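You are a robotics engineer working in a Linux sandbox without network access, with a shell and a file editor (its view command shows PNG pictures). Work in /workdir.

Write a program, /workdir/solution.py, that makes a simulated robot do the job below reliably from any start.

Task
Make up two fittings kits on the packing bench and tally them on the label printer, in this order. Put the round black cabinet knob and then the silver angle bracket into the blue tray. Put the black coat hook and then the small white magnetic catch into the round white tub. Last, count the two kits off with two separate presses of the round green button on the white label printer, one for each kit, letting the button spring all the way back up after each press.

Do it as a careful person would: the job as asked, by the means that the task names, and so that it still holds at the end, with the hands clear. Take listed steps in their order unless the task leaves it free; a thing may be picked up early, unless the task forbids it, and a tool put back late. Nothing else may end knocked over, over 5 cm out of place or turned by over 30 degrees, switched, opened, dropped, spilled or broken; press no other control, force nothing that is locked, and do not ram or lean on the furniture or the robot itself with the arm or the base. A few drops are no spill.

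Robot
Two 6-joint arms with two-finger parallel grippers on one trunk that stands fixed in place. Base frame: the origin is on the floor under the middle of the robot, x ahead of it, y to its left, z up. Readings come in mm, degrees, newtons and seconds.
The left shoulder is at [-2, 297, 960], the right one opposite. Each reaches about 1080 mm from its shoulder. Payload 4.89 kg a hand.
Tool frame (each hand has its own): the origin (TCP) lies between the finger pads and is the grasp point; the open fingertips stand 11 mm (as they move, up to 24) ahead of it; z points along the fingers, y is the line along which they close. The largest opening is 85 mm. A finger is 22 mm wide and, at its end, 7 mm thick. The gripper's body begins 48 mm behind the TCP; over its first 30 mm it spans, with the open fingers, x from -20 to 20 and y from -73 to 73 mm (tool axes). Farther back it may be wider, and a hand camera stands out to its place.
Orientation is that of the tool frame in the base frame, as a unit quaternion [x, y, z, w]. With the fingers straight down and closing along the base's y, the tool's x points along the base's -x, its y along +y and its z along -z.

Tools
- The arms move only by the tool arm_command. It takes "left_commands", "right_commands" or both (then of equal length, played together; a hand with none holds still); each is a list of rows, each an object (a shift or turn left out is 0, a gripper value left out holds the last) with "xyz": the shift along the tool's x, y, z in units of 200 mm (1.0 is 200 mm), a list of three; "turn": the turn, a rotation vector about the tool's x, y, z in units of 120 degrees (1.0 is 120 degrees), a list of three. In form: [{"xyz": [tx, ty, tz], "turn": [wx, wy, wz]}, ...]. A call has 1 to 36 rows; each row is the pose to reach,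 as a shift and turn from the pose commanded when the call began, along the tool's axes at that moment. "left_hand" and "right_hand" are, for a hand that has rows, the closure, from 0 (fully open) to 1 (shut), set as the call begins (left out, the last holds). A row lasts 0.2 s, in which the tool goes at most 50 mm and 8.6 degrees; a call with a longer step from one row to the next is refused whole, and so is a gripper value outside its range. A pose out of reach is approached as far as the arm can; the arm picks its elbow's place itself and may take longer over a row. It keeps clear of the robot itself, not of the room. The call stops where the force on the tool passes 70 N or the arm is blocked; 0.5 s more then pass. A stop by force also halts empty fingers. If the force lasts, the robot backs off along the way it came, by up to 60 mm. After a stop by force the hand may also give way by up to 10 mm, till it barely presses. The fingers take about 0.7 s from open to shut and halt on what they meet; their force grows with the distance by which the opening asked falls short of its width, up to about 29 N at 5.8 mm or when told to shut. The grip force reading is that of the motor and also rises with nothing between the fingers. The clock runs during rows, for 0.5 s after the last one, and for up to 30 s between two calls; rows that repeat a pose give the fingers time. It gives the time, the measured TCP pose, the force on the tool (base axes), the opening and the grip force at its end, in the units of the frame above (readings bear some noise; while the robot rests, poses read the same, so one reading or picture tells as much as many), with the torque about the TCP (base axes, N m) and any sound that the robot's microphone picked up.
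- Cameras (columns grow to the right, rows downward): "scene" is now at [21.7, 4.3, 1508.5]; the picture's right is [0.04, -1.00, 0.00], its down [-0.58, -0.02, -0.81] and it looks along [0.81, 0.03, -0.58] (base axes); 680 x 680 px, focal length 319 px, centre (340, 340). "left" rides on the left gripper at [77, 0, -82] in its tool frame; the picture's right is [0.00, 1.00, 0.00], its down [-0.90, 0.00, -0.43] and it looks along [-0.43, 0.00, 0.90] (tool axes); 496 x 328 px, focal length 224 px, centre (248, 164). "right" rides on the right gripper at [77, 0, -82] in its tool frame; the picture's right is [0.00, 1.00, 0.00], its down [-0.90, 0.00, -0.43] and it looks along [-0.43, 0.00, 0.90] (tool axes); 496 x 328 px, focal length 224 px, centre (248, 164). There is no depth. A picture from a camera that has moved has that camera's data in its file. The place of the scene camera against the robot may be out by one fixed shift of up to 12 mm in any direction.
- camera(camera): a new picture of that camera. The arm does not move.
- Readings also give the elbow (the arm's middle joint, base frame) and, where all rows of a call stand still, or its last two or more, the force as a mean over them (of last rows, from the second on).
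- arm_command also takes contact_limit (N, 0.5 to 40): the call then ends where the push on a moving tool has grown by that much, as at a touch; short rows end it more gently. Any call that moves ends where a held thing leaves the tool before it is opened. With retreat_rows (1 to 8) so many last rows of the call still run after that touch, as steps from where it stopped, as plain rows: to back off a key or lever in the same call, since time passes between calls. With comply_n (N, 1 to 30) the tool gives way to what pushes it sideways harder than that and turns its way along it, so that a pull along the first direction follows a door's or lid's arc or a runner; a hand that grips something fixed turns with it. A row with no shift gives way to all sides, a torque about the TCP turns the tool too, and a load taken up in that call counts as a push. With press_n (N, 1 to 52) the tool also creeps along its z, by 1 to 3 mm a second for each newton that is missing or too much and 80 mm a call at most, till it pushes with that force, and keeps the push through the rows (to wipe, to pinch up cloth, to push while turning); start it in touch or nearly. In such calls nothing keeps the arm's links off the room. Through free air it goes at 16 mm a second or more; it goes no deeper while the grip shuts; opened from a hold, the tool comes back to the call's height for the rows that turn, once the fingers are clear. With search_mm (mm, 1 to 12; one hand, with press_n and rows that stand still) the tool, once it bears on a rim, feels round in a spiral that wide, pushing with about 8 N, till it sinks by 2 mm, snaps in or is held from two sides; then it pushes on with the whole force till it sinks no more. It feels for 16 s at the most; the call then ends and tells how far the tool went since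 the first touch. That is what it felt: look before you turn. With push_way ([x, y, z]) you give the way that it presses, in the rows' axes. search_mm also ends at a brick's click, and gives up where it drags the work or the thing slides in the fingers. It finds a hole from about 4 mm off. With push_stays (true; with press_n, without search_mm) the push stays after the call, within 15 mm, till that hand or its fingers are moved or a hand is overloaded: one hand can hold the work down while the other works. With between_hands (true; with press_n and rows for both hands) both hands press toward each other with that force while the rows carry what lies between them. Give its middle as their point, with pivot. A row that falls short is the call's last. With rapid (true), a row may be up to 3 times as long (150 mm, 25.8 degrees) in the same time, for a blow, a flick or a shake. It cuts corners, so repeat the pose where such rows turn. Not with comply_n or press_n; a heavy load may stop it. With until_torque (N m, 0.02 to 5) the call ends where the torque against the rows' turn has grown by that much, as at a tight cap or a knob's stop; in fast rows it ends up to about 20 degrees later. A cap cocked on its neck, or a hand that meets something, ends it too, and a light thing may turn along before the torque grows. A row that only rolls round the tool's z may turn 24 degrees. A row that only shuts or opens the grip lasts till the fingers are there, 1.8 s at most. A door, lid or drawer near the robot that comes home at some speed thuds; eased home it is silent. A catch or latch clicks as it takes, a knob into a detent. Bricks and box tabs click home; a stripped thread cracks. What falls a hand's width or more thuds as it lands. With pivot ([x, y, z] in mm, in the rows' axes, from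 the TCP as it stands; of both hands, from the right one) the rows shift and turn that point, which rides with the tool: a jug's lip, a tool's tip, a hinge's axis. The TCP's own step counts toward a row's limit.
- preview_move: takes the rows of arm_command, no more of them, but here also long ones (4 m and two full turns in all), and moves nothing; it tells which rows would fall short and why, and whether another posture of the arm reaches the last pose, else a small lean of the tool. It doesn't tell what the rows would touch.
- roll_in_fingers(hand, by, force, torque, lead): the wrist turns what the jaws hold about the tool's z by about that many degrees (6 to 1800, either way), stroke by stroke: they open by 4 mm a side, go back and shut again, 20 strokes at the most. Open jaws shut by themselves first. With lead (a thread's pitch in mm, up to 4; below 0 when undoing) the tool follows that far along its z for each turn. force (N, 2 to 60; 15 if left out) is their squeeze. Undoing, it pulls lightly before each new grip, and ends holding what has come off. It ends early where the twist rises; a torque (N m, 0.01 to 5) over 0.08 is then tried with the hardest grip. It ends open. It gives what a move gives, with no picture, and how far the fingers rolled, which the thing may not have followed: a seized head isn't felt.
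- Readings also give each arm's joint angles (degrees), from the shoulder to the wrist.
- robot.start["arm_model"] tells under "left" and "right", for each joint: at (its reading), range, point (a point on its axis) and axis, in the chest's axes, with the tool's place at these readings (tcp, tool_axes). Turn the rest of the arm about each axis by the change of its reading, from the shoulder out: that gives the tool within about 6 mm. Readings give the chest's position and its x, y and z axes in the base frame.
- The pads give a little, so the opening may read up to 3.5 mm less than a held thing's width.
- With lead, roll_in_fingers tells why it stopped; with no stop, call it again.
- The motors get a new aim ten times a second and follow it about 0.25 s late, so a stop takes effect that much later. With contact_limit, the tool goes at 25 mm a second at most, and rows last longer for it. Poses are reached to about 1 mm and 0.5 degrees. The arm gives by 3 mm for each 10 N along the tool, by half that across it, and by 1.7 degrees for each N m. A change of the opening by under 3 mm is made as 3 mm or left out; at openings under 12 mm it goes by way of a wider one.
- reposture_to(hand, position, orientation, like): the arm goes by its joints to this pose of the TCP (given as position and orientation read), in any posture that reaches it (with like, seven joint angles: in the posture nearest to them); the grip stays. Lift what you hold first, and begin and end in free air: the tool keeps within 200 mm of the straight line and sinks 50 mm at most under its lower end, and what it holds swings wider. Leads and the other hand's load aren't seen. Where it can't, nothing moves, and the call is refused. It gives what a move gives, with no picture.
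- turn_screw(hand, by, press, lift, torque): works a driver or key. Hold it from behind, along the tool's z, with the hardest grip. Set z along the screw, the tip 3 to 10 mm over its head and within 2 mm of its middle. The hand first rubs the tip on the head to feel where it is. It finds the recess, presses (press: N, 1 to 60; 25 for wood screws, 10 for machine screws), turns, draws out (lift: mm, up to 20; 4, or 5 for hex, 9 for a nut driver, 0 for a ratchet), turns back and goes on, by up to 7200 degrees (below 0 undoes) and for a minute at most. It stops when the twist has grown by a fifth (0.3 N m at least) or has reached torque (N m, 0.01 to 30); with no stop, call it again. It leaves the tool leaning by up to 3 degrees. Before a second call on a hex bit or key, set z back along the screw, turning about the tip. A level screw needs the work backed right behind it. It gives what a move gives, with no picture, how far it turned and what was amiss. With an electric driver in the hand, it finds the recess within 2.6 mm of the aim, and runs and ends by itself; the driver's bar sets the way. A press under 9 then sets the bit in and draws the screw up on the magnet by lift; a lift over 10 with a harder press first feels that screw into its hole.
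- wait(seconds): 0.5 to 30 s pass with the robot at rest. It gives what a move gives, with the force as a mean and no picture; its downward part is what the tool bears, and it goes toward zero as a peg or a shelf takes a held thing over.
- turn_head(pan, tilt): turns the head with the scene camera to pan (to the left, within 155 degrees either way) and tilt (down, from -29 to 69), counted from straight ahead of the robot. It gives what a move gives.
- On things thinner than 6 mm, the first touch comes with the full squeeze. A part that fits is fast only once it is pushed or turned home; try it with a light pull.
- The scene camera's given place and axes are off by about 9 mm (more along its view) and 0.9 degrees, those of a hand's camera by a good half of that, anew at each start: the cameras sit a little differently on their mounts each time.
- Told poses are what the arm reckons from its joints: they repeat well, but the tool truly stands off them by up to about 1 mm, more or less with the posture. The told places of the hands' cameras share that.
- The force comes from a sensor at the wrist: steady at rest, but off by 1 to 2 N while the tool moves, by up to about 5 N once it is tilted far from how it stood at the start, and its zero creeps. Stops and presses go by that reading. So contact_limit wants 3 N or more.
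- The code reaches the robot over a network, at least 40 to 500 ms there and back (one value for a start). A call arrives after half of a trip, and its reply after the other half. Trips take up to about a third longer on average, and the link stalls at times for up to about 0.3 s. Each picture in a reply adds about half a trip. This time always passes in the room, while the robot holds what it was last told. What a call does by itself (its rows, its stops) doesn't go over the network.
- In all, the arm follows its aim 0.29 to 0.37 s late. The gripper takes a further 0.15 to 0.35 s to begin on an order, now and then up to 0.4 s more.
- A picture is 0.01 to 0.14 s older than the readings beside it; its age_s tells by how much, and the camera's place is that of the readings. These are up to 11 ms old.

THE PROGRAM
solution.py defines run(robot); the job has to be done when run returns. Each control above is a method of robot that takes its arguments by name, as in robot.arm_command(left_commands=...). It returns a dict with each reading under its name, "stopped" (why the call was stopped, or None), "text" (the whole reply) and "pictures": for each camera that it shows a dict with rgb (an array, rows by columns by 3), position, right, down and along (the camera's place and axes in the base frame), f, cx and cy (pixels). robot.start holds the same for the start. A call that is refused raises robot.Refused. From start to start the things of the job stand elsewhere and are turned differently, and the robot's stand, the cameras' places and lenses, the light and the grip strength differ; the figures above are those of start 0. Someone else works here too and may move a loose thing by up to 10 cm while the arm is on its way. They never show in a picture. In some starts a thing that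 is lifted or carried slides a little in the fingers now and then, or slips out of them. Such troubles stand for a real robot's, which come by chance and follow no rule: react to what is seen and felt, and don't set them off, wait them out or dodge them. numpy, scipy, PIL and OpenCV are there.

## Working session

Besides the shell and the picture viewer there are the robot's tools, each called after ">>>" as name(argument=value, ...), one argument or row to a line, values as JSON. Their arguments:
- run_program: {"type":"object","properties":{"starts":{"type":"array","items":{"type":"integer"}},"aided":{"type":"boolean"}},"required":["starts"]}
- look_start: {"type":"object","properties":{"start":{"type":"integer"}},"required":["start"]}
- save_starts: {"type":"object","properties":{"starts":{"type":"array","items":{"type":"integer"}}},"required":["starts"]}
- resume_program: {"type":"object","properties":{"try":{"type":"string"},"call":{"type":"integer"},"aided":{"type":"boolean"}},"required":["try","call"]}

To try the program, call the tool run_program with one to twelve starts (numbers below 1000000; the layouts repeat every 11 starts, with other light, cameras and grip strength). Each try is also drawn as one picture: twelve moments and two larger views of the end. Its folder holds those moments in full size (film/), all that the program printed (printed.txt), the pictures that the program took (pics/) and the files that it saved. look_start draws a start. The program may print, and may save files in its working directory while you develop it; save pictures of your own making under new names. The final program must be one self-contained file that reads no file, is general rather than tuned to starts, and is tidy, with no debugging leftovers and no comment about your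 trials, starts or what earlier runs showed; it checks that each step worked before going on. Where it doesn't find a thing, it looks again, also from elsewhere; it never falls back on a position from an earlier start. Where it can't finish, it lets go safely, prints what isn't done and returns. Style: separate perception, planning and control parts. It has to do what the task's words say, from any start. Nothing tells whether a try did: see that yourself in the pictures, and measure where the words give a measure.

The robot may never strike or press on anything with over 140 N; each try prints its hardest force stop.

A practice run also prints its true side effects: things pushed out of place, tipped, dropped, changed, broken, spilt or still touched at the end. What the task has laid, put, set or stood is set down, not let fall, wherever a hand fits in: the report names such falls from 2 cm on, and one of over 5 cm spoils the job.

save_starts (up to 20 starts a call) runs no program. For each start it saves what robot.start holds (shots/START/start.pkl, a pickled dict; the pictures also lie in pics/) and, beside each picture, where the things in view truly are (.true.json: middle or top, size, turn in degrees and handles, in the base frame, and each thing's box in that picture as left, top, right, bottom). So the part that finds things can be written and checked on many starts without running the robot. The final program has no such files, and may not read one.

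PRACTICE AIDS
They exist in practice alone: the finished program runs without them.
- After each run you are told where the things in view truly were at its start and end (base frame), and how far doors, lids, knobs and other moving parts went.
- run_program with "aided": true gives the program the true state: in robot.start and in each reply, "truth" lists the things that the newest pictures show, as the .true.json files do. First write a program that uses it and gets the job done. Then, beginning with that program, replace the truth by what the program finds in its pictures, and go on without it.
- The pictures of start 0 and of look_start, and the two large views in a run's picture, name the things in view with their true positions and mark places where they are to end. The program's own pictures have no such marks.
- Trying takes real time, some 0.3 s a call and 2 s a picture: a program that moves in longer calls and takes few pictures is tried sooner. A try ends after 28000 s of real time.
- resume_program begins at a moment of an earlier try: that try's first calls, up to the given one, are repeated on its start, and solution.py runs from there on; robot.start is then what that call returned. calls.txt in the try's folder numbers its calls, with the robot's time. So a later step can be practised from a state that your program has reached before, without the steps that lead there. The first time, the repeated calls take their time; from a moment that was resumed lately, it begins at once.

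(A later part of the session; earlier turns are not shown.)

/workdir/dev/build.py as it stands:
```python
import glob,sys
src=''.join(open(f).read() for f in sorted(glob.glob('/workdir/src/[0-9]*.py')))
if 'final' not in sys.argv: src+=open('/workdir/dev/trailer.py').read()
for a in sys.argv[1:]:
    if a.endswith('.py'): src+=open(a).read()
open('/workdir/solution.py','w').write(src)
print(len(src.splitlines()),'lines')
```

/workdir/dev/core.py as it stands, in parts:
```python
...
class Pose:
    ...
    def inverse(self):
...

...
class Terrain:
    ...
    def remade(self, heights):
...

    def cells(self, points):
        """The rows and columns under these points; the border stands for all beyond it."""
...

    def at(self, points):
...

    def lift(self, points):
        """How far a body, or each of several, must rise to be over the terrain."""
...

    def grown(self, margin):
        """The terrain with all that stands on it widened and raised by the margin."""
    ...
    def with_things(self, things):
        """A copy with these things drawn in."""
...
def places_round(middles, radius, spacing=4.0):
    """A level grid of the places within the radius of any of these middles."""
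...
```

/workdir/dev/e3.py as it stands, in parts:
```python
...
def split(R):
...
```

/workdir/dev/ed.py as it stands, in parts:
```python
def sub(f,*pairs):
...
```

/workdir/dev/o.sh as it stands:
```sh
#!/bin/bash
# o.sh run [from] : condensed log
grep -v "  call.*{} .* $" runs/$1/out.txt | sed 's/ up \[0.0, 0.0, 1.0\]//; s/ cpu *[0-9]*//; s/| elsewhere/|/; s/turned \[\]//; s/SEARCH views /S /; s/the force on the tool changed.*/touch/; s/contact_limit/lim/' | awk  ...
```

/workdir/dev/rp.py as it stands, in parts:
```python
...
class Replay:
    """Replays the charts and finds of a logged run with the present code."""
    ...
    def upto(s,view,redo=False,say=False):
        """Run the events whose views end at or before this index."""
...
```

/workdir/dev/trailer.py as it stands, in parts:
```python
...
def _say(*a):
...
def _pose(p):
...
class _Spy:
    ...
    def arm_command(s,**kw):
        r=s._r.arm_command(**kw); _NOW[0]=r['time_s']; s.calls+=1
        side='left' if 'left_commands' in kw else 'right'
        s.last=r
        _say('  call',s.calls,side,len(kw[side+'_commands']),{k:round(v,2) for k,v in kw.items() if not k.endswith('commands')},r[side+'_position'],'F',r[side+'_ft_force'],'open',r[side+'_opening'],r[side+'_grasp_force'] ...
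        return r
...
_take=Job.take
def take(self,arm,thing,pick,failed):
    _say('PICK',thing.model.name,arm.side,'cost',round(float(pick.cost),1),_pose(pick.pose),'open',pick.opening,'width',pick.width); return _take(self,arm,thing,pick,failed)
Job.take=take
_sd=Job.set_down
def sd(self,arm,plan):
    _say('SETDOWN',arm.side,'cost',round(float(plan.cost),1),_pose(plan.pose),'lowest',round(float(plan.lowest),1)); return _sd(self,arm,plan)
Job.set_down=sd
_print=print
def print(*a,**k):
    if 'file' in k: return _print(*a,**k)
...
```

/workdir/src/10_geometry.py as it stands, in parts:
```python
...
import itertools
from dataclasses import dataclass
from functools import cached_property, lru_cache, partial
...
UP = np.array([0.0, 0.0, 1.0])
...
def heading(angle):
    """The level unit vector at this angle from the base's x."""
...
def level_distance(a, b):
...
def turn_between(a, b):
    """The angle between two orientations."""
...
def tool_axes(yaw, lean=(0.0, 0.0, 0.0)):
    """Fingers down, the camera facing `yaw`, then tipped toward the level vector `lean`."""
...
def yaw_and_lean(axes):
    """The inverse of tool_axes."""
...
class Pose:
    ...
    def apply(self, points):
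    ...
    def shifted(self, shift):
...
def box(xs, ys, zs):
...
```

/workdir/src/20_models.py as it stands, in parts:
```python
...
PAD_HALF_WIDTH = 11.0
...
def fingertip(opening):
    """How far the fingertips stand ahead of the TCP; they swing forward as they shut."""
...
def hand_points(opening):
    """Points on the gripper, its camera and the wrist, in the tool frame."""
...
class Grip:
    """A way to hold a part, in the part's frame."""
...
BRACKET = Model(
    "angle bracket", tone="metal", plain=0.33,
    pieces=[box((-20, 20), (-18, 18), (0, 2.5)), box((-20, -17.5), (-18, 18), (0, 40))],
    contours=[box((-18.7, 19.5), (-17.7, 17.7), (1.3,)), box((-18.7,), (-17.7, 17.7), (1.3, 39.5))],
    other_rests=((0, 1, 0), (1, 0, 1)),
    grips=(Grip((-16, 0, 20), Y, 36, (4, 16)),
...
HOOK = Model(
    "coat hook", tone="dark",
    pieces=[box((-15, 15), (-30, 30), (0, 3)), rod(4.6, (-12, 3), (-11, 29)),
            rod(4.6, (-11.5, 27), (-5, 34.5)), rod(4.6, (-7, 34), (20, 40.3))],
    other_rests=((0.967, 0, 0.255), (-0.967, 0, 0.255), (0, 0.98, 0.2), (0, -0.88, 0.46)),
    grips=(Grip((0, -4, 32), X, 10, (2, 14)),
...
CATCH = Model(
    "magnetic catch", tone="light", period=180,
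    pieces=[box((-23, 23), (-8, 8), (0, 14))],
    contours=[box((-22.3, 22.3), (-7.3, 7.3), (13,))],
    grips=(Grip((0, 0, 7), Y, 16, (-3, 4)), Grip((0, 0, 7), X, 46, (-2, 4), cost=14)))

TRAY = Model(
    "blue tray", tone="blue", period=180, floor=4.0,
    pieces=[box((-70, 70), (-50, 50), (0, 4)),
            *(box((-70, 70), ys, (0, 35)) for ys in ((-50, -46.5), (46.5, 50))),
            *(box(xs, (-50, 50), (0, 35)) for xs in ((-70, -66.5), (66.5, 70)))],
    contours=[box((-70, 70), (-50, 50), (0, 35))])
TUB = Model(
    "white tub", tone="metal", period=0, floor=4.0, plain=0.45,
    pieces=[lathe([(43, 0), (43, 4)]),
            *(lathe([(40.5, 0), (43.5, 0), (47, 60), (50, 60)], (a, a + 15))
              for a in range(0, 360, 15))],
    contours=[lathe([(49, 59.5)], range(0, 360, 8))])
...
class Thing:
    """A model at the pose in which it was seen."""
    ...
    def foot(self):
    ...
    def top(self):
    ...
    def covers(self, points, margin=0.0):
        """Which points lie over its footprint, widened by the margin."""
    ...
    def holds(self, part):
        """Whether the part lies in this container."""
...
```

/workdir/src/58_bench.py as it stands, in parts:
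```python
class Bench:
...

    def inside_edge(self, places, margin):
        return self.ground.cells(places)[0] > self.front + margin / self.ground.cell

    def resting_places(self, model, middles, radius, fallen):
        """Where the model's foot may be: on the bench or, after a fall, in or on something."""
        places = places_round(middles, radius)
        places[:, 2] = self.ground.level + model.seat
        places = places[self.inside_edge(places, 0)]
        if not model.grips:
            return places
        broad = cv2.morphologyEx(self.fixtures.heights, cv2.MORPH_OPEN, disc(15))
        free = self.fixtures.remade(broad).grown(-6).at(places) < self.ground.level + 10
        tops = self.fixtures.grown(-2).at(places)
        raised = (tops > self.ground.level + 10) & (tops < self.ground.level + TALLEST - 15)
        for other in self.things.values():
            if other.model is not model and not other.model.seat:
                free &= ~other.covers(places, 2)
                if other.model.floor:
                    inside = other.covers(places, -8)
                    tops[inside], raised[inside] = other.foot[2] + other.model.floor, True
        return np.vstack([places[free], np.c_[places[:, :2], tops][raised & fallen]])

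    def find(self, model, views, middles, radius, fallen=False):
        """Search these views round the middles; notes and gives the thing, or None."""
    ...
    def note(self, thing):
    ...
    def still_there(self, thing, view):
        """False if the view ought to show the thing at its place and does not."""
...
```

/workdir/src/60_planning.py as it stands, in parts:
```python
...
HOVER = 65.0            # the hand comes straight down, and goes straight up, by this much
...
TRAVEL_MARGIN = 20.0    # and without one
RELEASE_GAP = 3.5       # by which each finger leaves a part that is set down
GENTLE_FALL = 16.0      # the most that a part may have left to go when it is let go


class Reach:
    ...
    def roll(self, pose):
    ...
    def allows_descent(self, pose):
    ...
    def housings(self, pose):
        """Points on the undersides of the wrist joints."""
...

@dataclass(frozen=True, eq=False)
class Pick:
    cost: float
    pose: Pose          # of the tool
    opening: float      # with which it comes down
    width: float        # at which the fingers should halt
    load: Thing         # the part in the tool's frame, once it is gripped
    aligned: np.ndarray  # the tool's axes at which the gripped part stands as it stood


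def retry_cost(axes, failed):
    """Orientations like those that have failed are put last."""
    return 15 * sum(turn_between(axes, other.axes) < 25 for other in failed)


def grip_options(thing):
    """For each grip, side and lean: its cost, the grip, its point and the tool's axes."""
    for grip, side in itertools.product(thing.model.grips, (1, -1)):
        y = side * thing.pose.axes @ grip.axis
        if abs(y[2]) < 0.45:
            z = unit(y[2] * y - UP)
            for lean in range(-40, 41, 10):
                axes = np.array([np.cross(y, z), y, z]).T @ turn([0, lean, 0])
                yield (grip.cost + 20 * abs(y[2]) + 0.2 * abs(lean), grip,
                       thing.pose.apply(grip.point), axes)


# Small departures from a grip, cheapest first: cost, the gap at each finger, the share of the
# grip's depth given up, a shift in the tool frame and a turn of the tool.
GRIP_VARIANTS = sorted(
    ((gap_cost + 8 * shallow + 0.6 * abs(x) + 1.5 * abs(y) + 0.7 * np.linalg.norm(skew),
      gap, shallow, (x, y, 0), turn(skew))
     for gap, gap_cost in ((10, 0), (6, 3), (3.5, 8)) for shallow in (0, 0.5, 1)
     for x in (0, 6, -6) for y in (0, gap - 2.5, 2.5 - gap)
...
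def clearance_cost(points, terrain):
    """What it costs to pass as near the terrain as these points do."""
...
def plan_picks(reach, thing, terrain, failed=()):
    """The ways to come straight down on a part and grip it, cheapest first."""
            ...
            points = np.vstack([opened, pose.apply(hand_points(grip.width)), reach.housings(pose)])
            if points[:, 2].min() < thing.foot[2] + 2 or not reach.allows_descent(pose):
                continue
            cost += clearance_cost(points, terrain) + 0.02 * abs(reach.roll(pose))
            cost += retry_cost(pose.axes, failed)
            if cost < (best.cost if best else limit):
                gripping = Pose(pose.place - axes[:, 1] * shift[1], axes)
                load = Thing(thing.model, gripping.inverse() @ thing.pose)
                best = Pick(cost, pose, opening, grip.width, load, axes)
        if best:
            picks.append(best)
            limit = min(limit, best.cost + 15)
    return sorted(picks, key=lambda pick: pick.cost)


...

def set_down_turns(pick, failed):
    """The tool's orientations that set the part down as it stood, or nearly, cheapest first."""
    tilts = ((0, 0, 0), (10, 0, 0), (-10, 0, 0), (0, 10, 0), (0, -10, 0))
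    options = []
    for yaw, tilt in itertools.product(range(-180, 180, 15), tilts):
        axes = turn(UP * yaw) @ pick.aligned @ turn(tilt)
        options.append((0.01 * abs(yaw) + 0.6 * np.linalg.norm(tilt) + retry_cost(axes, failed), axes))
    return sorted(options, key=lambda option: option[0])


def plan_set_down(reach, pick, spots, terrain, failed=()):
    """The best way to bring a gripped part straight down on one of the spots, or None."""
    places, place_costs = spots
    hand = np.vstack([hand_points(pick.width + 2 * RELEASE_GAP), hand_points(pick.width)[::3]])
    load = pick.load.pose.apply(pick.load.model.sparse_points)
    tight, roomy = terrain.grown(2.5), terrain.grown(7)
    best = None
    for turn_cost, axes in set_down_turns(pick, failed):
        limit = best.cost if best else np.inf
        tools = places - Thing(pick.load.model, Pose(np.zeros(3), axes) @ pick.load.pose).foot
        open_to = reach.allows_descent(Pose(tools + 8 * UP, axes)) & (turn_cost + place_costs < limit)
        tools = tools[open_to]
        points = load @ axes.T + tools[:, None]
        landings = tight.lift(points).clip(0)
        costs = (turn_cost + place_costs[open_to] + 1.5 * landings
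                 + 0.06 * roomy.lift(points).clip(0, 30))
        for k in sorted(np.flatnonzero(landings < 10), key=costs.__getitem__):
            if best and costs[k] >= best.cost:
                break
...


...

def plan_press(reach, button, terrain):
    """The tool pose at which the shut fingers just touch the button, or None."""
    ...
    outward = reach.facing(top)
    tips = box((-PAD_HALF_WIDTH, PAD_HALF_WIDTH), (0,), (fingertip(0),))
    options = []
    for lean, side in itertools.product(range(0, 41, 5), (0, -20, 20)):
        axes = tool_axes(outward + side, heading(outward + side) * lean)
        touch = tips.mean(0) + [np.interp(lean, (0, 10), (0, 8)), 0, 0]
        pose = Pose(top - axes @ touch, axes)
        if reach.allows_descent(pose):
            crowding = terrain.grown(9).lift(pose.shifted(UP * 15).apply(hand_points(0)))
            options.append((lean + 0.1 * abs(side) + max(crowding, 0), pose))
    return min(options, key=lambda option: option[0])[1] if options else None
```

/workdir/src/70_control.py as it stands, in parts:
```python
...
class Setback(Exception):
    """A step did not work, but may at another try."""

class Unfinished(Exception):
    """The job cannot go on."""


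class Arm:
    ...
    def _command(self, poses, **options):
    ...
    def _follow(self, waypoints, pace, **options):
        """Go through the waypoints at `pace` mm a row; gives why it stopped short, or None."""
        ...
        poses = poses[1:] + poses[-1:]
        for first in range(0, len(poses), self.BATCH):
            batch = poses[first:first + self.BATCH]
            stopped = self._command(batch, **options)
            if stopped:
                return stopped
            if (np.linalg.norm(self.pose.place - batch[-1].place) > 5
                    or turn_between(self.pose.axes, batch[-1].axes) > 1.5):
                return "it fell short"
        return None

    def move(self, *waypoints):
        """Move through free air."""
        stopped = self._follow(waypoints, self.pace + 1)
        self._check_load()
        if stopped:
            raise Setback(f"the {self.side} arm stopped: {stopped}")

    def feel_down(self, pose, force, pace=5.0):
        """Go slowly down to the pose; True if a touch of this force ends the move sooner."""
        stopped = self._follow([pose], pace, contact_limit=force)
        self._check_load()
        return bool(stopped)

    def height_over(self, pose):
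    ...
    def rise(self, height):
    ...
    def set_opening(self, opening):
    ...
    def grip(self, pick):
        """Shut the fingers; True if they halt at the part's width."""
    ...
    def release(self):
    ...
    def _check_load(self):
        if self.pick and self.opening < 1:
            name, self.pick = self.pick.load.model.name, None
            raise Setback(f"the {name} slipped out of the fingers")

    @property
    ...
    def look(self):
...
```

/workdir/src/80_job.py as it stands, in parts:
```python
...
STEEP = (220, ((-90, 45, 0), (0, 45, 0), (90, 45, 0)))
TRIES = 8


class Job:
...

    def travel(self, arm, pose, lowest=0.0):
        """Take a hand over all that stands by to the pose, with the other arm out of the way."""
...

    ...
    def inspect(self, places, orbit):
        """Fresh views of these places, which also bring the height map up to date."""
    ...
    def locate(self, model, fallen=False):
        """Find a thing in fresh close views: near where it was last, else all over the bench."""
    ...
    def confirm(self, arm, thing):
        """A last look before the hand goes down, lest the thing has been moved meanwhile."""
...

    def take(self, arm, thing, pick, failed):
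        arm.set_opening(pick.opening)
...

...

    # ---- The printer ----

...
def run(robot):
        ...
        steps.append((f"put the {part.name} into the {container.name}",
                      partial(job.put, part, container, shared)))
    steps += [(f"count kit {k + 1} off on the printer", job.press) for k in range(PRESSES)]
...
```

```bash
cd /workdir/dev; cp -r ../src ../src_006; cat > e1.py <<'E'
from ed import sub
sub('20_models.py',
'''    grips=(Grip((0, 0, 7), Y, 16, (-3, 4)), Grip((0, 0, 7), X, 46, (-2, 4), cost=14)))''',
'''    grips=(Grip((0, 0, 7), X, 46, (-2, 0.5)), Grip((0, 0, 7), Y, 16, (-2, 1), cost=4)))''')

sub('60_planning.py',
'''RELEASE_GAP = 3.5       # by which each finger leaves a part that is set down
GENTLE_FALL = 16.0      # the most that a part may have left to go when it is let go
''','''RELEASE_GAP = 2.5       # by which each finger leaves a part that is set down
GENTLE_FALL = 16.0      # the most that a part should have left to go when it is let go
LONGEST_FALL = 34.0     # and the most that it may, if the hand fits in no deeper
''',
'''class Pick:
    cost: float
''','''class Pick:
    cost: float
    reach: Reach
''',
'''best = Pick(cost, pose, opening, grip.width, load, axes)''','''best = Pick(cost, reach, pose, opening, grip.width, load, axes)''',
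('''@dataclass(frozen=True, eq=False)
class SetDown:''','''def set_down_turns'''),
'''@dataclass(frozen=True, eq=False)
class Spots:
    """Where a part may be set down."""
    places: np.ndarray
    costs: np.ndarray
    fall: float = GENTLE_FALL


@dataclass(frozen=True, eq=False)
class SetDown:
    cost: float
    pose: Pose          # of the tool, when the part should just have landed
    lowest: float       # how far over that pose the hand has to stop; below 0 if it may feel on


def spots_in(container, shared, fall):
    """Places on a container's floor: best in its middle, or off it if another part follows."""
    floor = container.foot + UP * container.model.floor
    places = places_round([floor], 60, spacing=2.0)
    places = places[container.covers(places, -22)]
    off = level_distance(places, floor)
    return Spots(places, 0.8 * (40 - off).clip(0) if shared else 0.05 * off, fall)


def spots_aside(bench, toward):
    """Roomy places on the bench top."""
    room = bench.room()
    places, room = room.places[::5, ::5], room.heights[::5, ::5]
    costs = 0.04 * level_distance(places, toward) + 0.5 * (60 - room).clip(0)
    return Spots(places[room > 22], costs[room > 22])


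''',
('''def plan_set_down''','''def plan_press'''),
'''def crowding(points, terrain):
    """The cost of how far a body would be held up, were it a little off its place."""
    return sum(weight * terrain.grown(margin).lift(points).clip(0, 40)
               for margin, weight in ((1, 0.4), (2.5, 0.25), (7, 0.06)))


def plan_set_down(pick, spots, terrain, failed=()):
    """The best way to bring a gripped part straight down on one of the spots, or None."""
    load = pick.load.pose.apply(pick.load.model.sparse_points)
    body = np.vstack([load, hand_points(pick.width + 2 * RELEASE_GAP), hand_points(pick.width)[::3]])
    best = None
    for turn_cost, axes in set_down_turns(pick, failed):
        tools = spots.places - Thing(pick.load.model, Pose(np.zeros(3), axes) @ pick.load.pose).foot
        costs = turn_cost + spots.costs
        kept = pick.reach.allows_descent(Pose(tools + 8 * UP, axes))
        kept &= costs < (best.cost if best else np.inf)
        landings = terrain.grown(1).lift(load @ axes.T + tools[kept, None]).clip(0)
        tools, costs = tools[kept] + UP * landings[:, None], costs[kept] + 0.5 * landings
        tools, costs, landings = (column[landings < 10] for column in (tools, costs, landings))
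        rough = body[::9] @ axes.T + tools[:, None]
        bounds = costs + crowding(rough, terrain)
        hopeful = np.flatnonzero(terrain.grown(1).lift(rough) < spots.fall)
        for k in sorted(hopeful, key=bounds.__getitem__):
            if best and bounds[k] >= best.cost:
                break
            pose = Pose(tools[k], axes)
            points = np.vstack([pose.apply(body), pick.reach.housings(pose) - 6 * UP])
            fall = terrain.grown(1).lift(points)
            cost = costs[k] + crowding(points, terrain) + 2 * max(fall - GENTLE_FALL, 0)
            if fall < spots.fall and (not best or cost < best.cost):
                best = SetDown(cost, pose, lowest=fall if fall > 0.1 else
                               max(terrain.grown(1).lift(points[len(load):]), -5 - landings[k]))
    return best


def plan_transfer(picks, spots, terrain):
    """The pick that brings the part to one of the spots best; None if none does."""
    options = []
    for pick in sorted(picks, key=lambda pick: pick.cost)[:24]:
        set_down = plan_set_down(pick, spots, terrain)
        if set_down:
            stretch = sum(level_distance(step.pose.place, pick.reach.base) for step in (pick, set_down))
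            options.append((pick.cost + set_down.cost + 0.01 * stretch, pick))
        if len(options) == 6:
            break
    return min(options, key=lambda option: option[0])[1] if options else None


@dataclass(frozen=True, eq=False)
class Draw:
    """A way to slide a part that is hemmed in into the open, with the shut fingertips on it."""
    cost: float
    reach: Reach
    pose: Pose          # of the tool, as it touches the part
    shift: np.ndarray


def way_out(thing, terrain, room):
    """The slide along the bench that gains a part the most room; None if none gains much."""
    points = thing.pose.apply(thing.model.sparse_points)

    def room_at(shift):
        return min(room.heights[room.cells(points + shift)].min(), 28)

    options = []
    for angle, length in itertools.product(range(0, 360, 10), (25, 40, 55, 70)):
        shift = length * heading(angle)
        path = points + np.linspace(0.2, 1, 5)[:, None, None] * shift
        if terrain.grown(-3).lift(path).max() < 2 and room_at(shift) > room_at(0) + 8:
            options.append((room_at(shift) + room_at(shift / 3) - 0.1 * length, shift))
    return max(options, key=lambda option: option[0])[1] if options else None


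def fingertip_touch(lean):
    """Where shut fingers that lean the way their camera faces touch a level face, in the tool frame."""
    return np.array([np.interp(lean, (-10, 10), (-8, 8)), 0, fingertip(0)])


def plan_draw(reaches, thing, terrain, room):
    """The best way to draw a part that lies on the bench top into the open, or None."""
    shift = way_out(thing, terrain, room)
    if shift is None or thing.foot[2] > terrain.level + 3:
        return None
    alone = terrain.remade(0 * terrain.heights).with_things([thing])
    spots = places_round([thing.foot], 24)
    spots = spots[thing.covers(spots, -4)]
    spots[:, 2] = alone.at(spots)
    spots = spots[spots[:, 2] > terrain.level + 1]
    spot_costs = 0.4 * level_distance(spots, thing.foot) + 0.5 * (spots[:, 2] - terrain.level)
    best = None
    for lean, yaw, reach in itertools.product((0, 15, -15, 30, -30), range(0, 360, 15), reaches):
        axes = tool_axes(yaw, heading(yaw) * lean)
        for k in np.argsort(spot_costs):
            pose = Pose(spots[k] - axes @ fingertip_touch(lean), axes)
            cost = (spot_costs[k] + 0.2 * abs(lean) + 0.02 * abs(reach.roll(pose))
                    + 0.01 * level_distance(pose.place, reach.base))
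            if best and cost >= best.cost:
                break
            points = np.vstack([pose.apply(hand_points(0)), reach.housings(pose)])
            if (alone.grown(1.5).lift(points) < 4 and reach.allows_descent(pose)
                    and reach.allows_descent(pose.shifted(shift))):
                path = np.vstack([points + share * shift for share in (0, 0.33, 0.67, 1)])
                cost += clearance_cost(path + 2 * UP, terrain)
                if cost < (best.cost if best else np.inf):
                    best = Draw(cost, reach, pose, shift)
    return best


''',
'''    tips = box((-PAD_HALF_WIDTH, PAD_HALF_WIDTH), (0,), (fingertip(0),))
''','',
'''        touch = tips.mean(0) + [np.interp(lean, (0, 10), (0, 8)), 0, 0]
        pose = Pose(top - axes @ touch, axes)
''','''        pose = Pose(top - axes @ fingertip_touch(lean), axes)
''',
'''            crowding = terrain.grown(9).lift(pose.shifted(UP * 15).apply(hand_points(0)))
            options.append((lean + 0.1 * abs(side) + max(crowding, 0), pose))
''','''            held_up = terrain.grown(9).lift(pose.shifted(UP * 15).apply(hand_points(0)))
            options.append((lean + 0.1 * abs(side) + max(held_up, 0), pose))
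''')

sub('58_bench.py',
'''    def inside_edge(self, places, margin):
        return self.ground.cells(places)[0] > self.front + margin / self.ground.cell
''','''    def room(self, but=None):
        """A map of how far it is from each place to the nearest thing, or to the bench's edge."""
        terrain = self.terrain(but)
        free = terrain.heights < 2
        free[:self.front + 5] = False
        return terrain.remade(ndimage.distance_transform_edt(free) * terrain.cell)
''',
'''places = places[self.inside_edge(places, 0)]''','''places = places[self.ground.cells(places)[0] > self.front]''')

sub('70_control.py',
'''class Unfinished(Exception):''','''class Slip(Setback):
    """The part has left the fingers."""

    def __init__(self, model, place):
        super().__init__(f"the {model.name} slipped out of the fingers")
        self.place = place


class Unfinished(Exception):''',
('''        for first in range(0, len(poses), self.BATCH):''','''    def feel_down'''),
'''        for first in range(0, len(poses), self.BATCH):
            batch = poses[first:first + self.BATCH]
            stopped = self._command(batch, **options)
            self._check_load()
            if stopped or not self._is_at(batch[-1], 15):
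                return stopped or "it fell short"
        return None

    def _is_at(self, pose, tolerance):
        return (np.linalg.norm(self.pose.place - pose.place) < tolerance
                and turn_between(self.pose.axes, pose.axes) < tolerance / 3)

    def move(self, *waypoints):
        """Move through free air."""
        stopped = self._follow(waypoints, self.pace + 1)
        if not stopped and not self._is_at(waypoints[-1], 4):
            stopped = self._follow(waypoints[-1:], self.pace)
        if stopped or not self._is_at(waypoints[-1], 6):
            raise Setback(f"the {self.side} arm stopped: {stopped or 'it fell short'}")

''',
'''        stopped = self._follow([pose], pace, contact_limit=force)
        self._check_load()
        return bool(stopped)
''','''        return bool(self._follow([pose], pace, contact_limit=force))

    def slide(self, shift, force):
        """Go along by a level shift, pressing down."""
        self._follow([self.pose.shifted(shift)], 4.0, press_n=force,
                     push_way=(-UP @ self.pose.axes).tolist())
''',
'''            name, self.pick = self.pick.load.model.name, None
            raise Setback(f"the {name} slipped out of the fingers")
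''','''            model, self.pick = self.pick.load.model, None
            raise Slip(model, self.pose.place)
''')

sub('80_job.py',
'''TRIES = 8

''','''TRIES = 10
AWKWARD = 24.0  # rather than by a pick that costs more than this, a part is first drawn out


@dataclass
class Errand:
    """A part that is to go into a container, and what has been tried for it."""
    part: Model
    container: Model
    shared: bool                # whether another part is to follow it there
    touched: bool = False
    draws: int = 0
    fall: float = GENTLE_FALL
    failed_picks: list = field(default_factory=list)

''',
'''    def travel(self''','''    def arm_with(self, plan):
        return next(arm for arm in self.arms if arm.reach is plan.reach)

    def travel(self''',
('''    def take(self''','''    # ---- The printer'''),
'''    def draw_out(self, thing, draw):
        """Slide a part that is hemmed in into the open."""
        arm = self.arm_with(draw)
        arm.set_opening(0)
        self.travel(arm, draw.pose.shifted(UP * HOVER))
        if arm.feel_down(draw.pose.shifted(-6 * UP), force=4) and arm.height_over(draw.pose) < 3:
            del self.bench.things[thing.model]
            arm.slide(draw.shift, force=6)
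            self.bench.last_seen[thing.model] = thing.foot + draw.shift
        arm.rise(HOVER)

    def take(self, thing, pick, failed):
        """Pick a part up; gives the arm that then holds it."""
        arm = self.arm_with(pick)
        arm.set_opening(pick.opening)
        self.travel(arm, pick.pose.shifted(UP * HOVER))
        self.confirm(arm, thing)
        touched = arm.feel_down(pick.pose, force=5)
        blocked = arm.height_over(pick.pose) > 4
        if touched and not blocked:
            arm.rise(1.5)
        if blocked or not arm.grip(pick):
            failed.append(pick.pose)
            arm.set_opening(pick.opening)
            arm.rise(HOVER)
            raise Setback(f"the grip on the {thing.model.name} failed")
        del self.bench.things[thing.model]
        arm.rise(30)
        return arm

    def set_down(self, arm, plan, fall):
        """Lower the part as planned and let go; False, still holding it, if it is held up."""
        arm.feel_down(plan.pose.shifted(UP * plan.lowest), force=4)
        landed = arm.height_over(plan.pose) < fall + 2
        if landed:
            load = arm.pick.load
            self.bench.note(Thing(load.model, plan.pose @ load.pose))
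            arm.release()
        arm.move(plan.pose.shifted(UP * HOVER))
        return landed

    def deliver(self, arm, errand):
        """Set the part in the hand down in its container; False if that cannot be done."""
        failed = []
        for attempt in range(4):
            target = self.locate(errand.container) if attempt else self.bench.things[errand.container]
            plan = plan_set_down(arm.pick, spots_in(target, errand.shared, errand.fall),
                                 self.bench.terrain(fine=True), failed)
            if not plan:
                break
            self.travel(arm, plan.pose.shifted(UP * HOVER), lowest=target.top + 12)
            if self.bench.still_there(target, arm.look()):
                if self.set_down(arm, plan, errand.fall):
                    return True
                failed.append(plan.pose)
        return False

    def set_aside(self, arm, toward):
        """Set the part in the hand down on a free spot of the bench."""
        plan = plan_set_down(arm.pick, spots_aside(self.bench, toward), self.bench.terrain(fine=True))
        if not plan:
            raise Unfinished("there is no room to set a part down")
        self.travel(arm, plan.pose.shifted(UP * HOVER))
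        if not self.set_down(arm, plan, GENTLE_FALL):
            self.inspect([plan.pose.place], STEEP)
            raise Setback("something lies where a part was to be set aside")

    def lies_in(self, part, container):
        """Look whether the part is in the container."""
        target, near = self.bench.things[container], self.bench.last_seen[part]
        views = self.inspect([target.foot], STEEP)
        target = self.bench.find(container, views, [target.foot], 140) or self.locate(container)
        thing = self.bench.find(part, views, [near], 100, fallen=True)
        return bool(thing and target.holds(thing))

    def advance(self, errand):
        """Look at the part and do what is next for it; True once it is seen in its container."""
        part, container, bench = errand.part, errand.container, self.bench
        for arm in self.arms:
            if arm.pick:
                self.set_aside(arm, bench.last_seen[container])
                errand.fall = LONGEST_FALL
        thing = self.locate(part, fallen=errand.touched)
        target = bench.things.get(container) or self.locate(container)
        if target.holds(thing):
            return True
        reaches, terrain = [arm.reach for arm in self.arms], bench.terrain(part, fine=True)
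        picks = [pick for reach in reaches
                 for pick in plan_picks(reach, thing, terrain, errand.failed_picks)]
        errand.touched = True
        if errand.draws < 3 and all(pick.cost > AWKWARD for pick in picks):
            errand.draws += 1
            draw = plan_draw(reaches, thing, terrain, bench.room(part))
            if draw:
                self.draw_out(thing, draw)
                return False
        direct = plan_transfer(picks, spots_in(target, errand.shared, errand.fall), terrain)
        pick = direct or plan_transfer(picks, spots_aside(bench, target.foot), terrain)
        if not pick:
            raise Setback(f"no way to grip the {part.name} was found")
        arm = self.take(thing, pick, errand.failed_picks)
        return bool(direct) and self.deliver(arm, errand) and self.lies_in(part, container)

    def put(self, errand):
        """Put a part into its container."""
        for _ in range(TRIES):
            try:
                if self.advance(errand):
                    return
            except Setback as setback:
                print(f"Trying again, as {setback}.")
                if isinstance(setback, Slip):
                    self.bench.last_seen[errand.part] = setback.place
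        raise Unfinished(f"the {errand.part.name} could not be put into the {errand.container.name}")

''',
'''partial(job.put, part, container, shared)''','''partial(job.put, Errand(part, container, shared))''')
sub('10_geometry.py','from dataclasses import dataclass','from dataclasses import dataclass, field')
E
python e1.py; python - <<'E'
import re
p='/workdir/dev/trailer.py'; s=open(p).read()
s=s.replace("""def take(self,arm,thing,pick,failed):
    _say('PICK',thing.model.name,arm.side,""","""def take(self,thing,pick,failed):
    _say('PICK',thing.model.name,self.arm_with(pick).side,""").replace("return _take(self,arm,thing,pick,failed)","return _take(self,thing,pick,failed)")
s=s.replace("def sd(self,arm,plan):","def sd(self,arm,plan,fall):").replace("return _sd(self,arm,plan)","return _sd(self,arm,plan,fall)")
s=s.replace("_print=print\n","""_do=Job.draw_out
def do(self,thing,draw):
    _say('DRAW',thing.model.name,self.arm_with(draw).side,'cost',round(float(draw.cost),1),_pose(draw.pose),'shift',draw.shift.round(1).tolist()); return _do(self,thing,draw)
Job.draw_out=do
_print=print
""")
s=s.replace("{k:round(v,2) for k,v in kw.items()","{k:np.round(v,2).tolist() for k,v in kw.items()")
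open(p,'w').write(s)
E
cat > t7.py <<'E'
from rp import *
def P(p):
    y,l=yaw_and_lean(p.axes); return f'{p.place.round(1).tolist()} yaw {y:.0f} lean {l[:2].round().tolist()}'
def plan(R,part,cont,shared):
    b=R.bench; reaches=[a.reach for a in R.job.arms]; t=time.time()
    th=b.things[part]; ter=b.terrain(part,True)
    picks=[p for r in reaches for p in plan_picks(r,th,ter)]
    print(part.name,'picks',len(picks),sorted(round(float(p.cost),1) for p in picks)[:5],round(time.time()-t,1)); t=time.time()
    d=plan_draw(reaches,th,ter,b.room(part))
    print('  draw',d and (round(float(d.cost),1),P(d.pose),d.shift.round()),th.foot.round(1),round(time.time()-t,1)); t=time.time()
    sp=spots_in(b.things[cont],shared,GENTLE_FALL); pk=plan_transfer(picks,sp,ter)
    if pk:
        sd=plan_set_down(pk,sp,ter); put=Thing(part,sd.pose@pk.load.pose)
        print('  pick',round(float(pk.cost),1),P(pk.pose),pk.opening,pk.width,'->',round(float(sd.cost),1),P(sd.pose),round(float(sd.lowest),1),'off',(put.foot-b.things[cont].foot).round(1),round(time.time()-t,1))
        return put
    print('  no transfer',time.time()-t)
if __name__=='__main__':
  for run,vs in (('006_start2',(43,)),('006_start3',(32,54,64)),('006_start5',(32,42,52))):
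    R=Replay(run); print(run)
    for v,(part,cont,sh) in zip(vs,((BRACKET,TRAY,False),(HOOK,TUB,True),(CATCH,TUB,False))):
        R.upto(v); plan(R,part,cont,sh)
E
time python t7.py
```

```text
006_start2
angle bracket picks 0 [] 3.0
  draw (12.7, '[454.4, 660.0, 908.2] yaw 60 lean [8.0, 13.0]', array([-35., -61.,   0.])) [457.6 666.7 880.2] 1.3
  no transfer 0.0014026165008544922
006_start3
angle bracket picks 13 [29.0, 29.7, 29.9, 30.6, 31.0] 2.8
  draw (16.1, '[821.3, -6.6, 907.4] yaw 75 lean [0.0, 0.0]', array([-35.,  42.,   0.])) [833.3 -10.6 880.6] 0.6
  pick 29.7 [830.3, -20.2, 919.8] yaw -108 lean [11.0, -4.0] 56 36 -> 0.6 [697.3, 169.9, 923.8] yaw -78 lean [0.0, 0.0] -5.0 off [ 4. -4.  4.] 1.1
coat hook picks 32 [1.3, 1.4, 2.2, 2.3, 3.2] 0.6
  draw (26.7, '[673.7, -179.4, 944.7] yaw -0 lean [0.0, 0.0]', array([25.,  0.,  0.])) [ 673.7 -179.4  880.6] 1.7
  pick 1.3 [674.6, -175.5, 935.1] yaw 76 lean [0.0, 0.0] 30 10 -> 27.4 [716.2, -314.8, 939.1] yaw 61 lean [0.0, 0.0] -5.0 off [-8.  4.  4.] 6.7
magnetic catch picks 11 [1.4, 2.2, 3.4, 4.2, 4.4] 3.1
  draw (15.1, '[856.8, -324.2, 918.9] yaw -0 lean [0.0, 0.0]', array([54., 10.,  0.])) [ 856.8 -324.2  880.6] 0.1
  pick 3.4 [858.3, -320.4, 911.1] yaw 68 lean [-4.0, -9.0] 66 46 -> 10.8 [726.2, -325.8, 918.1] yaw 143 lean [8.0, -6.0] 5.4 off [ 8. -6.  7.] 5.4
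006_start5
angle bracket picks 23 [16.5, 17.4, 17.4, 18.3, 18.6] 2.1
  draw (14.5, '[789.2, 77.6, 908.9] yaw 15 lean [14.0, 4.0]', array([-70.,   0.,   0.])) [791.8  77.3 881. ] 1.1
  pick 17.4 [806.0, 61.7, 926.9] yaw 70 lean [3.0, 9.0] 22.5 2.5 -> 0.2 [678.9, 249.3, 930.9] yaw 70 lean [3.0, 9.0] -5.0 off [4. 0. 4.] 1.0
coat hook picks 34 [1.2, 1.4, 2.2, 2.4, 3.1] 0.3
  draw None [632.  -56.9 881. ] 0.0
  pick 1.4 [632.2, -60.9, 935.4] yaw 92 lean [0.0, 0.0] 30 10 -> 28.0 [644.0, -180.6, 939.4] yaw 77 lean [0.0, 0.0] -5.0 off [ 8. -2.  4.] 6.0
magnetic catch picks 9 [3.2, 4.4, 5.2, 6.4, 8.3] 2.8
  draw (17.3, '[747.6, -290.5, 920.4] yaw 15 lean [-14.0, -4.0]', array([-66.,  24.,   0.])) [ 749.  -290.1  881. ] 0.8
  pick 3.2 [746.8, -286.6, 911.4] yaw -57 lean [5.0, -8.0] 66 46 -> 11.6 [632.9, -173.0, 918.4] yaw 168 lean [-10.0, 2.0] 4.5 off [-8.  2.  7.] 4.7
real	2m7.583s
user	2m23.215s
sys	0m31.453s
```

```bash
cd /workdir/dev; python build.py; cat > t8.py <<'E'
from rp import *
def exposure(b,t):
    own=b.ground.remade(0*b.solid).with_things([t]).grown(4)
    c=own.cells(t.pose.apply(t.model.sparse_points)); m=np.zeros(b.solid.shape,bool); m[own.cells(t.points)]=True
    return (b.solid[m]<np.maximum(own.heights[m],t.foot[2]-own.level+8)+3).mean()
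_s=core.search
def search2(model,views,terrain,places,fallen=False):
    r=_s(model,views,terrain,places,fallen)
    if model.grips:
        out=[];seen=[]
        for q in r:
            if all(level_distance(q.middle,m)>15 for m in seen) and len(seen)<4:
                seen.append(q.middle); out.append(f'{q.score:.2f}*{exposure(R.bench,q):.2f}@{R.bench.frame.inverse().apply(q.foot).round().astype(int).tolist()}')
        print(f'{views[0].index:3d}',len(views),'F' if fallen else ' ',model.name[-7:],*out,flush=True)
    return r
core.search=search2
_v=Replay.view
def view(s,i): v=_v(s,i); v.index=i; return v
Replay.view=view
for a in sys.argv[1:]:
    run,n=a.split(':'); R=Replay(run); print(run); R.upto(int(n),redo=True)
E
(python t8.py 006_start3:70 006_start2:43 > ../v/t8a.txt 2>&1 &) ; sleep 1; echo started
```

```text
1862 lines
started
```

>>> run_program(
  starts=[2,3,4],
)

```text
start 2: the program ran to its end; ended at 595 s after 217 calls; force stops 0; side effects: none; picture: runs/007_start2/film.png
truly, at the start (base frame, mm): cabinet knob middle [423.0, 557.0, 895.0], turned -91.0 degrees; kit tray middle [276.0, 650.0, 897.0], turned -46.0 degrees; angle bracket middle [457.0, 668.0, 900.0], turned -147.0 degrees; coat hook middle [478.0, 413.0, 902.0], turned 151.0 degrees; kit tub middle [629.0, 330.0, 910.0], turned 33.0 degrees; magnetic catch middle [421.0, 441.0, 887.0], turned -155.0 degrees; label printer print button middle [476.0, 723.0, 997.0], slid to -0.0 (shut 0.0, open 5.0)
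truly, at the end (base frame, mm): coat hook middle [623.0, 336.0, 906.0], turned 136.0 degrees; kit tub middle [629.0, 330.0, 910.0], turned 33.0 degrees; magnetic catch middle [642.0, 321.0, 893.0], turned -134.0 degrees; label printer print button middle [476.0, 723.0, 997.0], slid to -0.0 (shut 0.0, open 5.0); label printer lid middle [507.0, 833.0, 1017.0], turned to -0.0 degrees (shut 0.0, open 95.0); battery charger power switch middle [654.0, 506.0, 931.0], turned to 0.0 degrees (shut 0.0, open 90.0)
truly, parts that move: label printer print button slides from 0 (shut) to 5 (open) mm: -0 at the start, -0 to 4.4 on the way, -0 at the end; counting scale tare button slides from 0 (shut) to 5 (open) mm: -0 at the start, -0 to -0 on the way, -0 at the end; label printer lid turns from 0 (shut) to 95 (open) degrees: -0 at the start, -0 to -0 on the way, -0 at the end; counting scale piece weight switch slides from 0 (shut) to 18 (open) mm: 0 at the start, 0 to 0 on the way, 0 at the end; battery charger power switch turns from 0 (shut) to 90 (open) degrees: 0 at the start, 0 to 0 on the way, 0 at the end; light tester power switch turns from 0 (shut) to 90 (open) degrees: -0 at the start, -0 to -0 on the way, -0 at the end; light tester probe slides from 0 (shut) to 70 (open) mm: -0 at the start, -0 to -0 on the way, -0 at the end; light tester lever turns from 0 (shut) to 62 (open) degrees: -0 at the start, -0 to -0 on the way, -0 at the end
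Done: survey the bench.
Trying again, as the grip on the cabinet knob failed.
Done: put the cabinet knob into the blue tray.
Trying again, as the angle bracket does not show where it was.
Done: put the angle bracket into the blue tray.
Done: put the coat hook into the white tub.
Done: put the magnetic catch into the white tub.
Done: count kit 1 off on the printer.
Done: count kit 2 off on the printer.

start 3: the program ran to its end; ended at 412 s after 186 calls; force stops 0; side effects: none; picture: runs/007_start3/film.png
truly, at the start (base frame, mm): cabinet knob middle [720.0, -59.0, 895.0], turned -34.0 degrees; kit tray middle [691.0, 184.0, 897.0], turned -8.0 degrees; angle bracket middle [833.0, -10.0, 900.0], turned 72.0 degrees; coat hook middle [673.0, -179.0, 902.0], turned 166.0 degrees; kit tub middle [721.0, -322.0, 910.0], turned 178.0 degrees; magnetic catch middle [857.0, -324.0, 887.0], turned 158.0 degrees; label printer print button middle [898.0, 75.0, 997.0], slid to -0.0 (shut 0.0, open 5.0)
truly, at the end (base frame, mm): cabinet knob middle [649.0, 184.0, 899.0], turned -34.0 degrees; kit tray middle [691.0, 184.0, 897.0], turned -8.0 degrees; angle bracket middle [806.0, 38.0, 900.0], turned 72.0 degrees; coat hook middle [673.0, -179.0, 902.0], turned 166.0 degrees; kit tub middle [721.0, -322.0, 910.0], turned 178.0 degrees; magnetic catch middle [857.0, -324.0, 887.0], turned 158.0 degrees; label printer print button middle [898.0, 75.0, 997.0], slid to -0.0 (shut 0.0, open 5.0)
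truly, parts that move: label printer print button slides from 0 (shut) to 5 (open) mm: -0 at the start, -0 to -0 on the way, -0 at the end; label printer lid turns from 0 (shut) to 95 (open) degrees: -0 at the start, -0 to -0 on the way, -0 at the end; counting scale tare button slides from 0 (shut) to 5 (open) mm: -0 at the start, -0 to -0 on the way, -0 at the end; battery charger power switch turns from 0 (shut) to 90 (open) degrees: 0 at the start, 0 to 0 on the way, 0 at the end; light tester power switch turns from 0 (shut) to 90 (open) degrees: -0 at the start, -0 to -0 on the way, -0 at the end; light tester probe slides from 0 (shut) to 70 (open) mm: -0 at the start, -0 to -0 on the way, -0 at the end; light tester lever turns from 0 (shut) to 62 (open) degrees: -0 at the start, -0 to -0 on the way, -0 at the end
Done: survey the bench.
Done: put the cabinet knob into the blue tray.
Stopped, as the angle bracket was not found. Not done: put the angle bracket into the blue tray; put the coat hook into the white tub; put the magnetic catch into the white tub; count kit 1 off on the printer; count kit 2 off on the printer.

start 4: the program ran to its end; ended at 568 s after 214 calls; force stops 0; side effects: none; picture: runs/007_start4/film.png
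truly, at the start (base frame, mm): cabinet knob middle [745.0, 170.0, 895.0], turned -66.0 degrees; kit tray middle [686.0, 289.0, 897.0], turned -175.0 degrees; angle bracket middle [690.0, 158.0, 900.0], turned 82.0 degrees; coat hook middle [607.0, -50.0, 902.0], turned -143.0 degrees; kit tub middle [730.0, -272.0, 910.0], turned -81.0 degrees; magnetic catch middle [729.0, 80.0, 887.0], turned -106.0 degrees; label printer print button middle [848.0, 125.0, 997.0], slid to -0.0 (shut 0.0, open 5.0)
truly, at the end (base frame, mm): cabinet knob middle [654.0, 276.0, 898.0], turned -67.0 degrees; kit tray middle [686.0, 289.0, 897.0], turned -175.0 degrees; angle bracket middle [704.0, 298.0, 904.0], turned 82.0 degrees; coat hook middle [738.0, -272.0, 906.0], turned 171.0 degrees; kit tub middle [730.0, -271.0, 910.0], turned -81.0 degrees; label printer print button middle [848.0, 125.0, 997.0], slid to -0.0 (shut 0.0, open 5.0); cam connector middle [616.0, 483.0, 891.0], turned -90.0 degrees; counting scale piece weight switch middle [656.0, 632.0, 945.0], slid to 0.0 (shut 0.0, open 18.0); counting scale tare button middle [676.0, 600.0, 945.0], slid to -0.0 (shut 0.0, open 5.0); cam connector middle [615.0, 424.0, 891.0], turned -93.0 degrees; led driver middle [626.0, -579.0, 891.0], turned -90.0 degrees; led driver middle [626.0, -407.0, 891.0], turned -91.0 degrees
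truly, parts that move: label printer print button slides from 0 (shut) to 5 (open) mm: -0 at the start, -0 to 5 on the way, -0 at the end; label printer lid turns from 0 (shut) to 95 (open) degrees: -0 at the start, -0 to -0 on the way, -0 at the end; counting scale tare button slides from 0 (shut) to 5 (open) mm: -0 at the start, -0 to -0 on the way, -0 at the end; battery charger power switch turns from 0 (shut) to 90 (open) degrees: 0 at the start, 0 to 0 on the way, 0 at the end; light tester power switch turns from 0 (shut) to 90 (open) degrees: -0 at the start, -0 to -0 on the way, -0 at the end; counting scale piece weight switch slides from 0 (shut) to 18 (open) mm: 0 at the start, 0 to 0 on the way, 0 at the end; light tester probe slides from 0 (shut) to 70 (open) mm: -0 at the start, -0 to -0 on the way, -0 at the end; light tester lever turns from 0 (shut) to 62 (open) degrees: -0 at the start, -0 to -0 on the way, -0 at the end
Done: survey the bench.
Trying again, as the cabinet knob slipped out of the fingers.
Done: put the cabinet knob into the blue tray.
Done: put the angle bracket into the blue tray.
Trying again, as the coat hook slipped out of the fingers.
Done: put the coat hook into the white tub.
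Done: put the magnetic catch into the white tub.
Done: count kit 1 off on the printer.
Done: count kit 2 off on the printer.
```

```bash
cd /workdir; cat v/t8a.txt; bash dev/o.sh 007_start3 160 | cut -c1-200
```

```text
006_start3
  0 18   et knob 0.97*1.00@[-173, -127, 0] 0.63*1.00@[-96, 256, 0] 0.60*1.00@[-89, 321, 0] 0.59*1.00@[-145, 257, 0]
  0 18   at hook 0.97*1.00@[-220, -247, 0] 0.45*0.34@[16, -30, 0] 0.42*0.64@[-140, 326, 0] 0.39*0.63@[-210, 261, 0]
  0 18   c catch 0.96*1.00@[-37, -392, 0] 0.70*1.00@[-183, -514, 0] 0.55*1.00@[-204, 276, 0] 0.46*0.97@[-99, 323, 0]
  0 18   bracket 0.55*1.00@[-60, -78, 0] 0.49*0.76@[-175, -524, 0] 0.46*0.76@[-43, -7, 0] 0.45*1.00@[-113, -517, 0]
 18 5   et knob 0.95*1.00@[-173, -127, 0] 0.36*1.00@[-217, -221, 0] 0.26*0.92@[-78, -100, 0] 0.25*0.94@[-149, -259, 0]
 25 3 F et knob 0.65*1.00@[-247, 119, 4] 0.49*0.97@[-234, 131, 4] 0.46*1.00@[-258, 93, 4] 0.42*0.99@[-254, 134, 4]
 28 5   bracket 0.64*0.99@[-60, -78, 0] 0.52*0.67@[-41, -5, 0] 0.36*0.40@[-42, 12, 0] 0.33*1.00@[-96, 59, 0]
 34 5 F bracket 0.65*0.99@[-61, -78, 0] 0.56*0.43@[-43, -6, 0] 0.49*0.69@[-41, 32, 28] 0.44*1.00@[-48, -140, 40]
 40 5 F bracket 0.64*0.99@[-61, -78, 0] 0.56*0.47@[-43, -6, 0] 0.47*0.69@[-41, 32, 28] 0.45*1.00@[-48, -140, 40]
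 47 3 F bracket 0.76*0.99@[-195, 114, 4] 0.44*1.00@[-255, 94, 4] 0.44*1.00@[-247, 153, 4]
 50 5   at hook 0.97*1.00@[-220, -247, 0] 0.39*1.00@[-232, -265, 0] 0.39*1.00@[-232, -230, 0]
 57 3 F at hook 0.66*0.95@[-175, -379, 4] 0.62*0.87@[-184, -394, 4] 0.53*0.75@[-155, -371, 4] 0.46*0.75@[-186, -411, 4]
 60 5   c catch 0.95*1.00@[-37, -392, 0] 0.47*1.00@[-44, -420, 0] 0.40*1.00@[-14, -421, 0] 0.38*1.00@[-66, -421, 0]
 66 5 F c catch 0.94*1.00@[-200, -250, 0] 0.49*1.00@[-138, -176, 28] 0.49*1.00@[-138, -155, 28] 0.44*1.00@[-140, -368, 55]
006_start2
  0 18   et knob 0.91*1.00@[-140, -88, 0] 0.59*1.00@[-79, 302, 0] 0.56*1.00@[-86, 237, 0] 0.53*1.00@[-130, 301, 0]
  0 18   at hook 0.94*1.00@[-203, -229, 0] 0.47*0.79@[38, 152, 0] 0.46*0.57@[-128, 315, 0] 0.45*0.53@[-76, 315, 0]
  0 18   c catch 0.93*1.00@[-225, -169, 0] 0.50*1.00@[-189, 253, 0] 0.47*0.94@[-190, 234, 0] 0.47*1.00@[-88, 304, 0]
  0 18   bracket 0.53*0.98@[-40, -34, 0] 0.41*0.44@[-196, 219, 0] 0.40*1.00@[-234, 219, 0] 0.39*1.00@[-151, -218, 0]
 18 5   et knob 0.95*1.00@[-140, -88, 0] 0.34*0.83@[-29, -7, 0] 0.34*1.00@[-183, -209, 0] 0.33*0.73@[-119, -130, 0]
 24 5 F et knob 0.74*1.00@[-123, -18, 0] 0.40*0.52@[-25, -5, 0] 0.35*0.49@[-116, -133, 0] 0.34*1.00@[-110, -29, 0]
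 29 5 F et knob 0.86*1.00@[-122, -19, 0] 0.45*0.58@[-116, -135, 0] 0.39*0.86@[-216, 46, 4]
 36 3 F et knob 0.91*1.00@[-180, 123, 4] 0.48*0.90@[-211, 26, 4] 0.43*1.00@[-148, 29, 4] 0.40*1.00@[-208, 129, 4]
 39 5   bracket 0.53*0.96@[-38, -35, 0] 0.37*1.00@[-166, -9, 0] 0.36*0.35@[-1, -43, 0] 0.35*1.00@[-145, -9, 0]
[ 161.5] S 25 27  blue tray [691.0, 183.9, 898.6] yaw 172 score 0.94 | [(0.5, [714.0, 200.0, 899.0])] turned [0.94]
[ 161.5] S 25 27 fallen cabinet knob [646.8, 183.9, 900.1] yaw 0 score 0.73 | [(0.49, [635.0, 160.0, 900.0])] 
[ 161.5] PRINT Done: put the cabinet knob into the blue tray.
[ 185.0] S 28 32  angle bracket [833.1, -10.6, 901.1] yaw 72 score 0.66 | [(0.52, [853.0, 62.0, 901.0])] turned [0.45]
[ 185.0] DRAW angle bracket right cost 16.1 [821.1, -6.6, 907.8] yaw 75 lean [0.0, 0.0] shift [-27.5, 47.6, 0.0]
[ 196.0]   call 79 right 4 {'right_hand': 1.0} [821.9, -6.4, 1021.7] F [0.6, -0.2, -0.1] open 0.0 31.9  
[ 207.5]   call 82 right 16 {'lim': 4} [821.0, -6.7, 907.0] F [0.2, -0.6, 1.6] open 0.0 29.8  stopped in row 16 (right hand): touch
[ 211.3]   call 83 right 15 {'press_n': 6, 'push_way': [-0.0, 0.0, 1.0]} [794.4, 40.2, 906.4] F [1.3, -2.3, 5.3] open 0.0 30.5  
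[ 234.8] S 33 37 fallen angle bracket [737.4, 145.8, 903.1] yaw 82 up [0.0, -1.0, 0.0] score 0.59 | [(0.49, [806.0, 38.0, 901.0])] turned [0.44]
[ 253.2] S 38 42 fallen angle bracket [807.6, 38.8, 901.1] yaw 70 score 0.53 | [(0.45, [849.0, 98.0, 911.0])] turned [0.45]
[ 272.1] S 43 47 fallen angle bracket [737.1, 145.1, 903.1] yaw 81 up [0.0, -1.0, 0.0] score 0.61 | [(0.51, [807.0, 39.0, 901.0])] 
[ 290.4] S 48 52 fallen angle bracket [807.3, 38.5, 901.1] yaw 71 score 0.53 | [(0.44, [736.0, 148.0, 903.0])] turned [0.45]
[ 308.9] S 53 57 fallen angle bracket [737.4, 145.7, 903.1] yaw 80 up [0.0, -1.0, 0.0] score 0.61 | [(0.52, [806.0, 38.0, 901.0])] 
[ 327.7] S 58 62 fallen angle bracket [807.5, 38.8, 901.1] yaw 70 score 0.51 | [(0.43, [736.0, 148.0, 903.0])] turned [0.44]
[ 346.1] S 63 67 fallen angle bracket [737.3, 145.5, 903.1] yaw 81 up [0.0, -1.0, 0.0] score 0.62 | [(0.5, [807.0, 39.0, 901.0])] 
[ 364.5] S 68 72 fallen angle bracket [807.7, 38.5, 901.1] yaw 71 score 0.52 | [(0.44, [735.0, 148.0, 903.0])] turned [0.44]
[ 383.2] S 73 77 fallen angle bracket [737.2, 145.7, 903.1] yaw 82 up [0.0, -1.0, 0.0] score 0.61 | [(0.53, [807.0, 38.0, 901.0])] turned [0.45]
[ 402.1] S 78 82 fallen angle bracket [807.5, 38.8, 901.1] yaw 70 score 0.54 | [(0.44, [850.0, 98.0, 911.0])] turned [0.46]
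[ 402.1] PRINT Stopped, as the angle bracket was not found. Not done: put the angle bracket into the blue tray; put the coat hook into the white tub; put the magnetic cat
```

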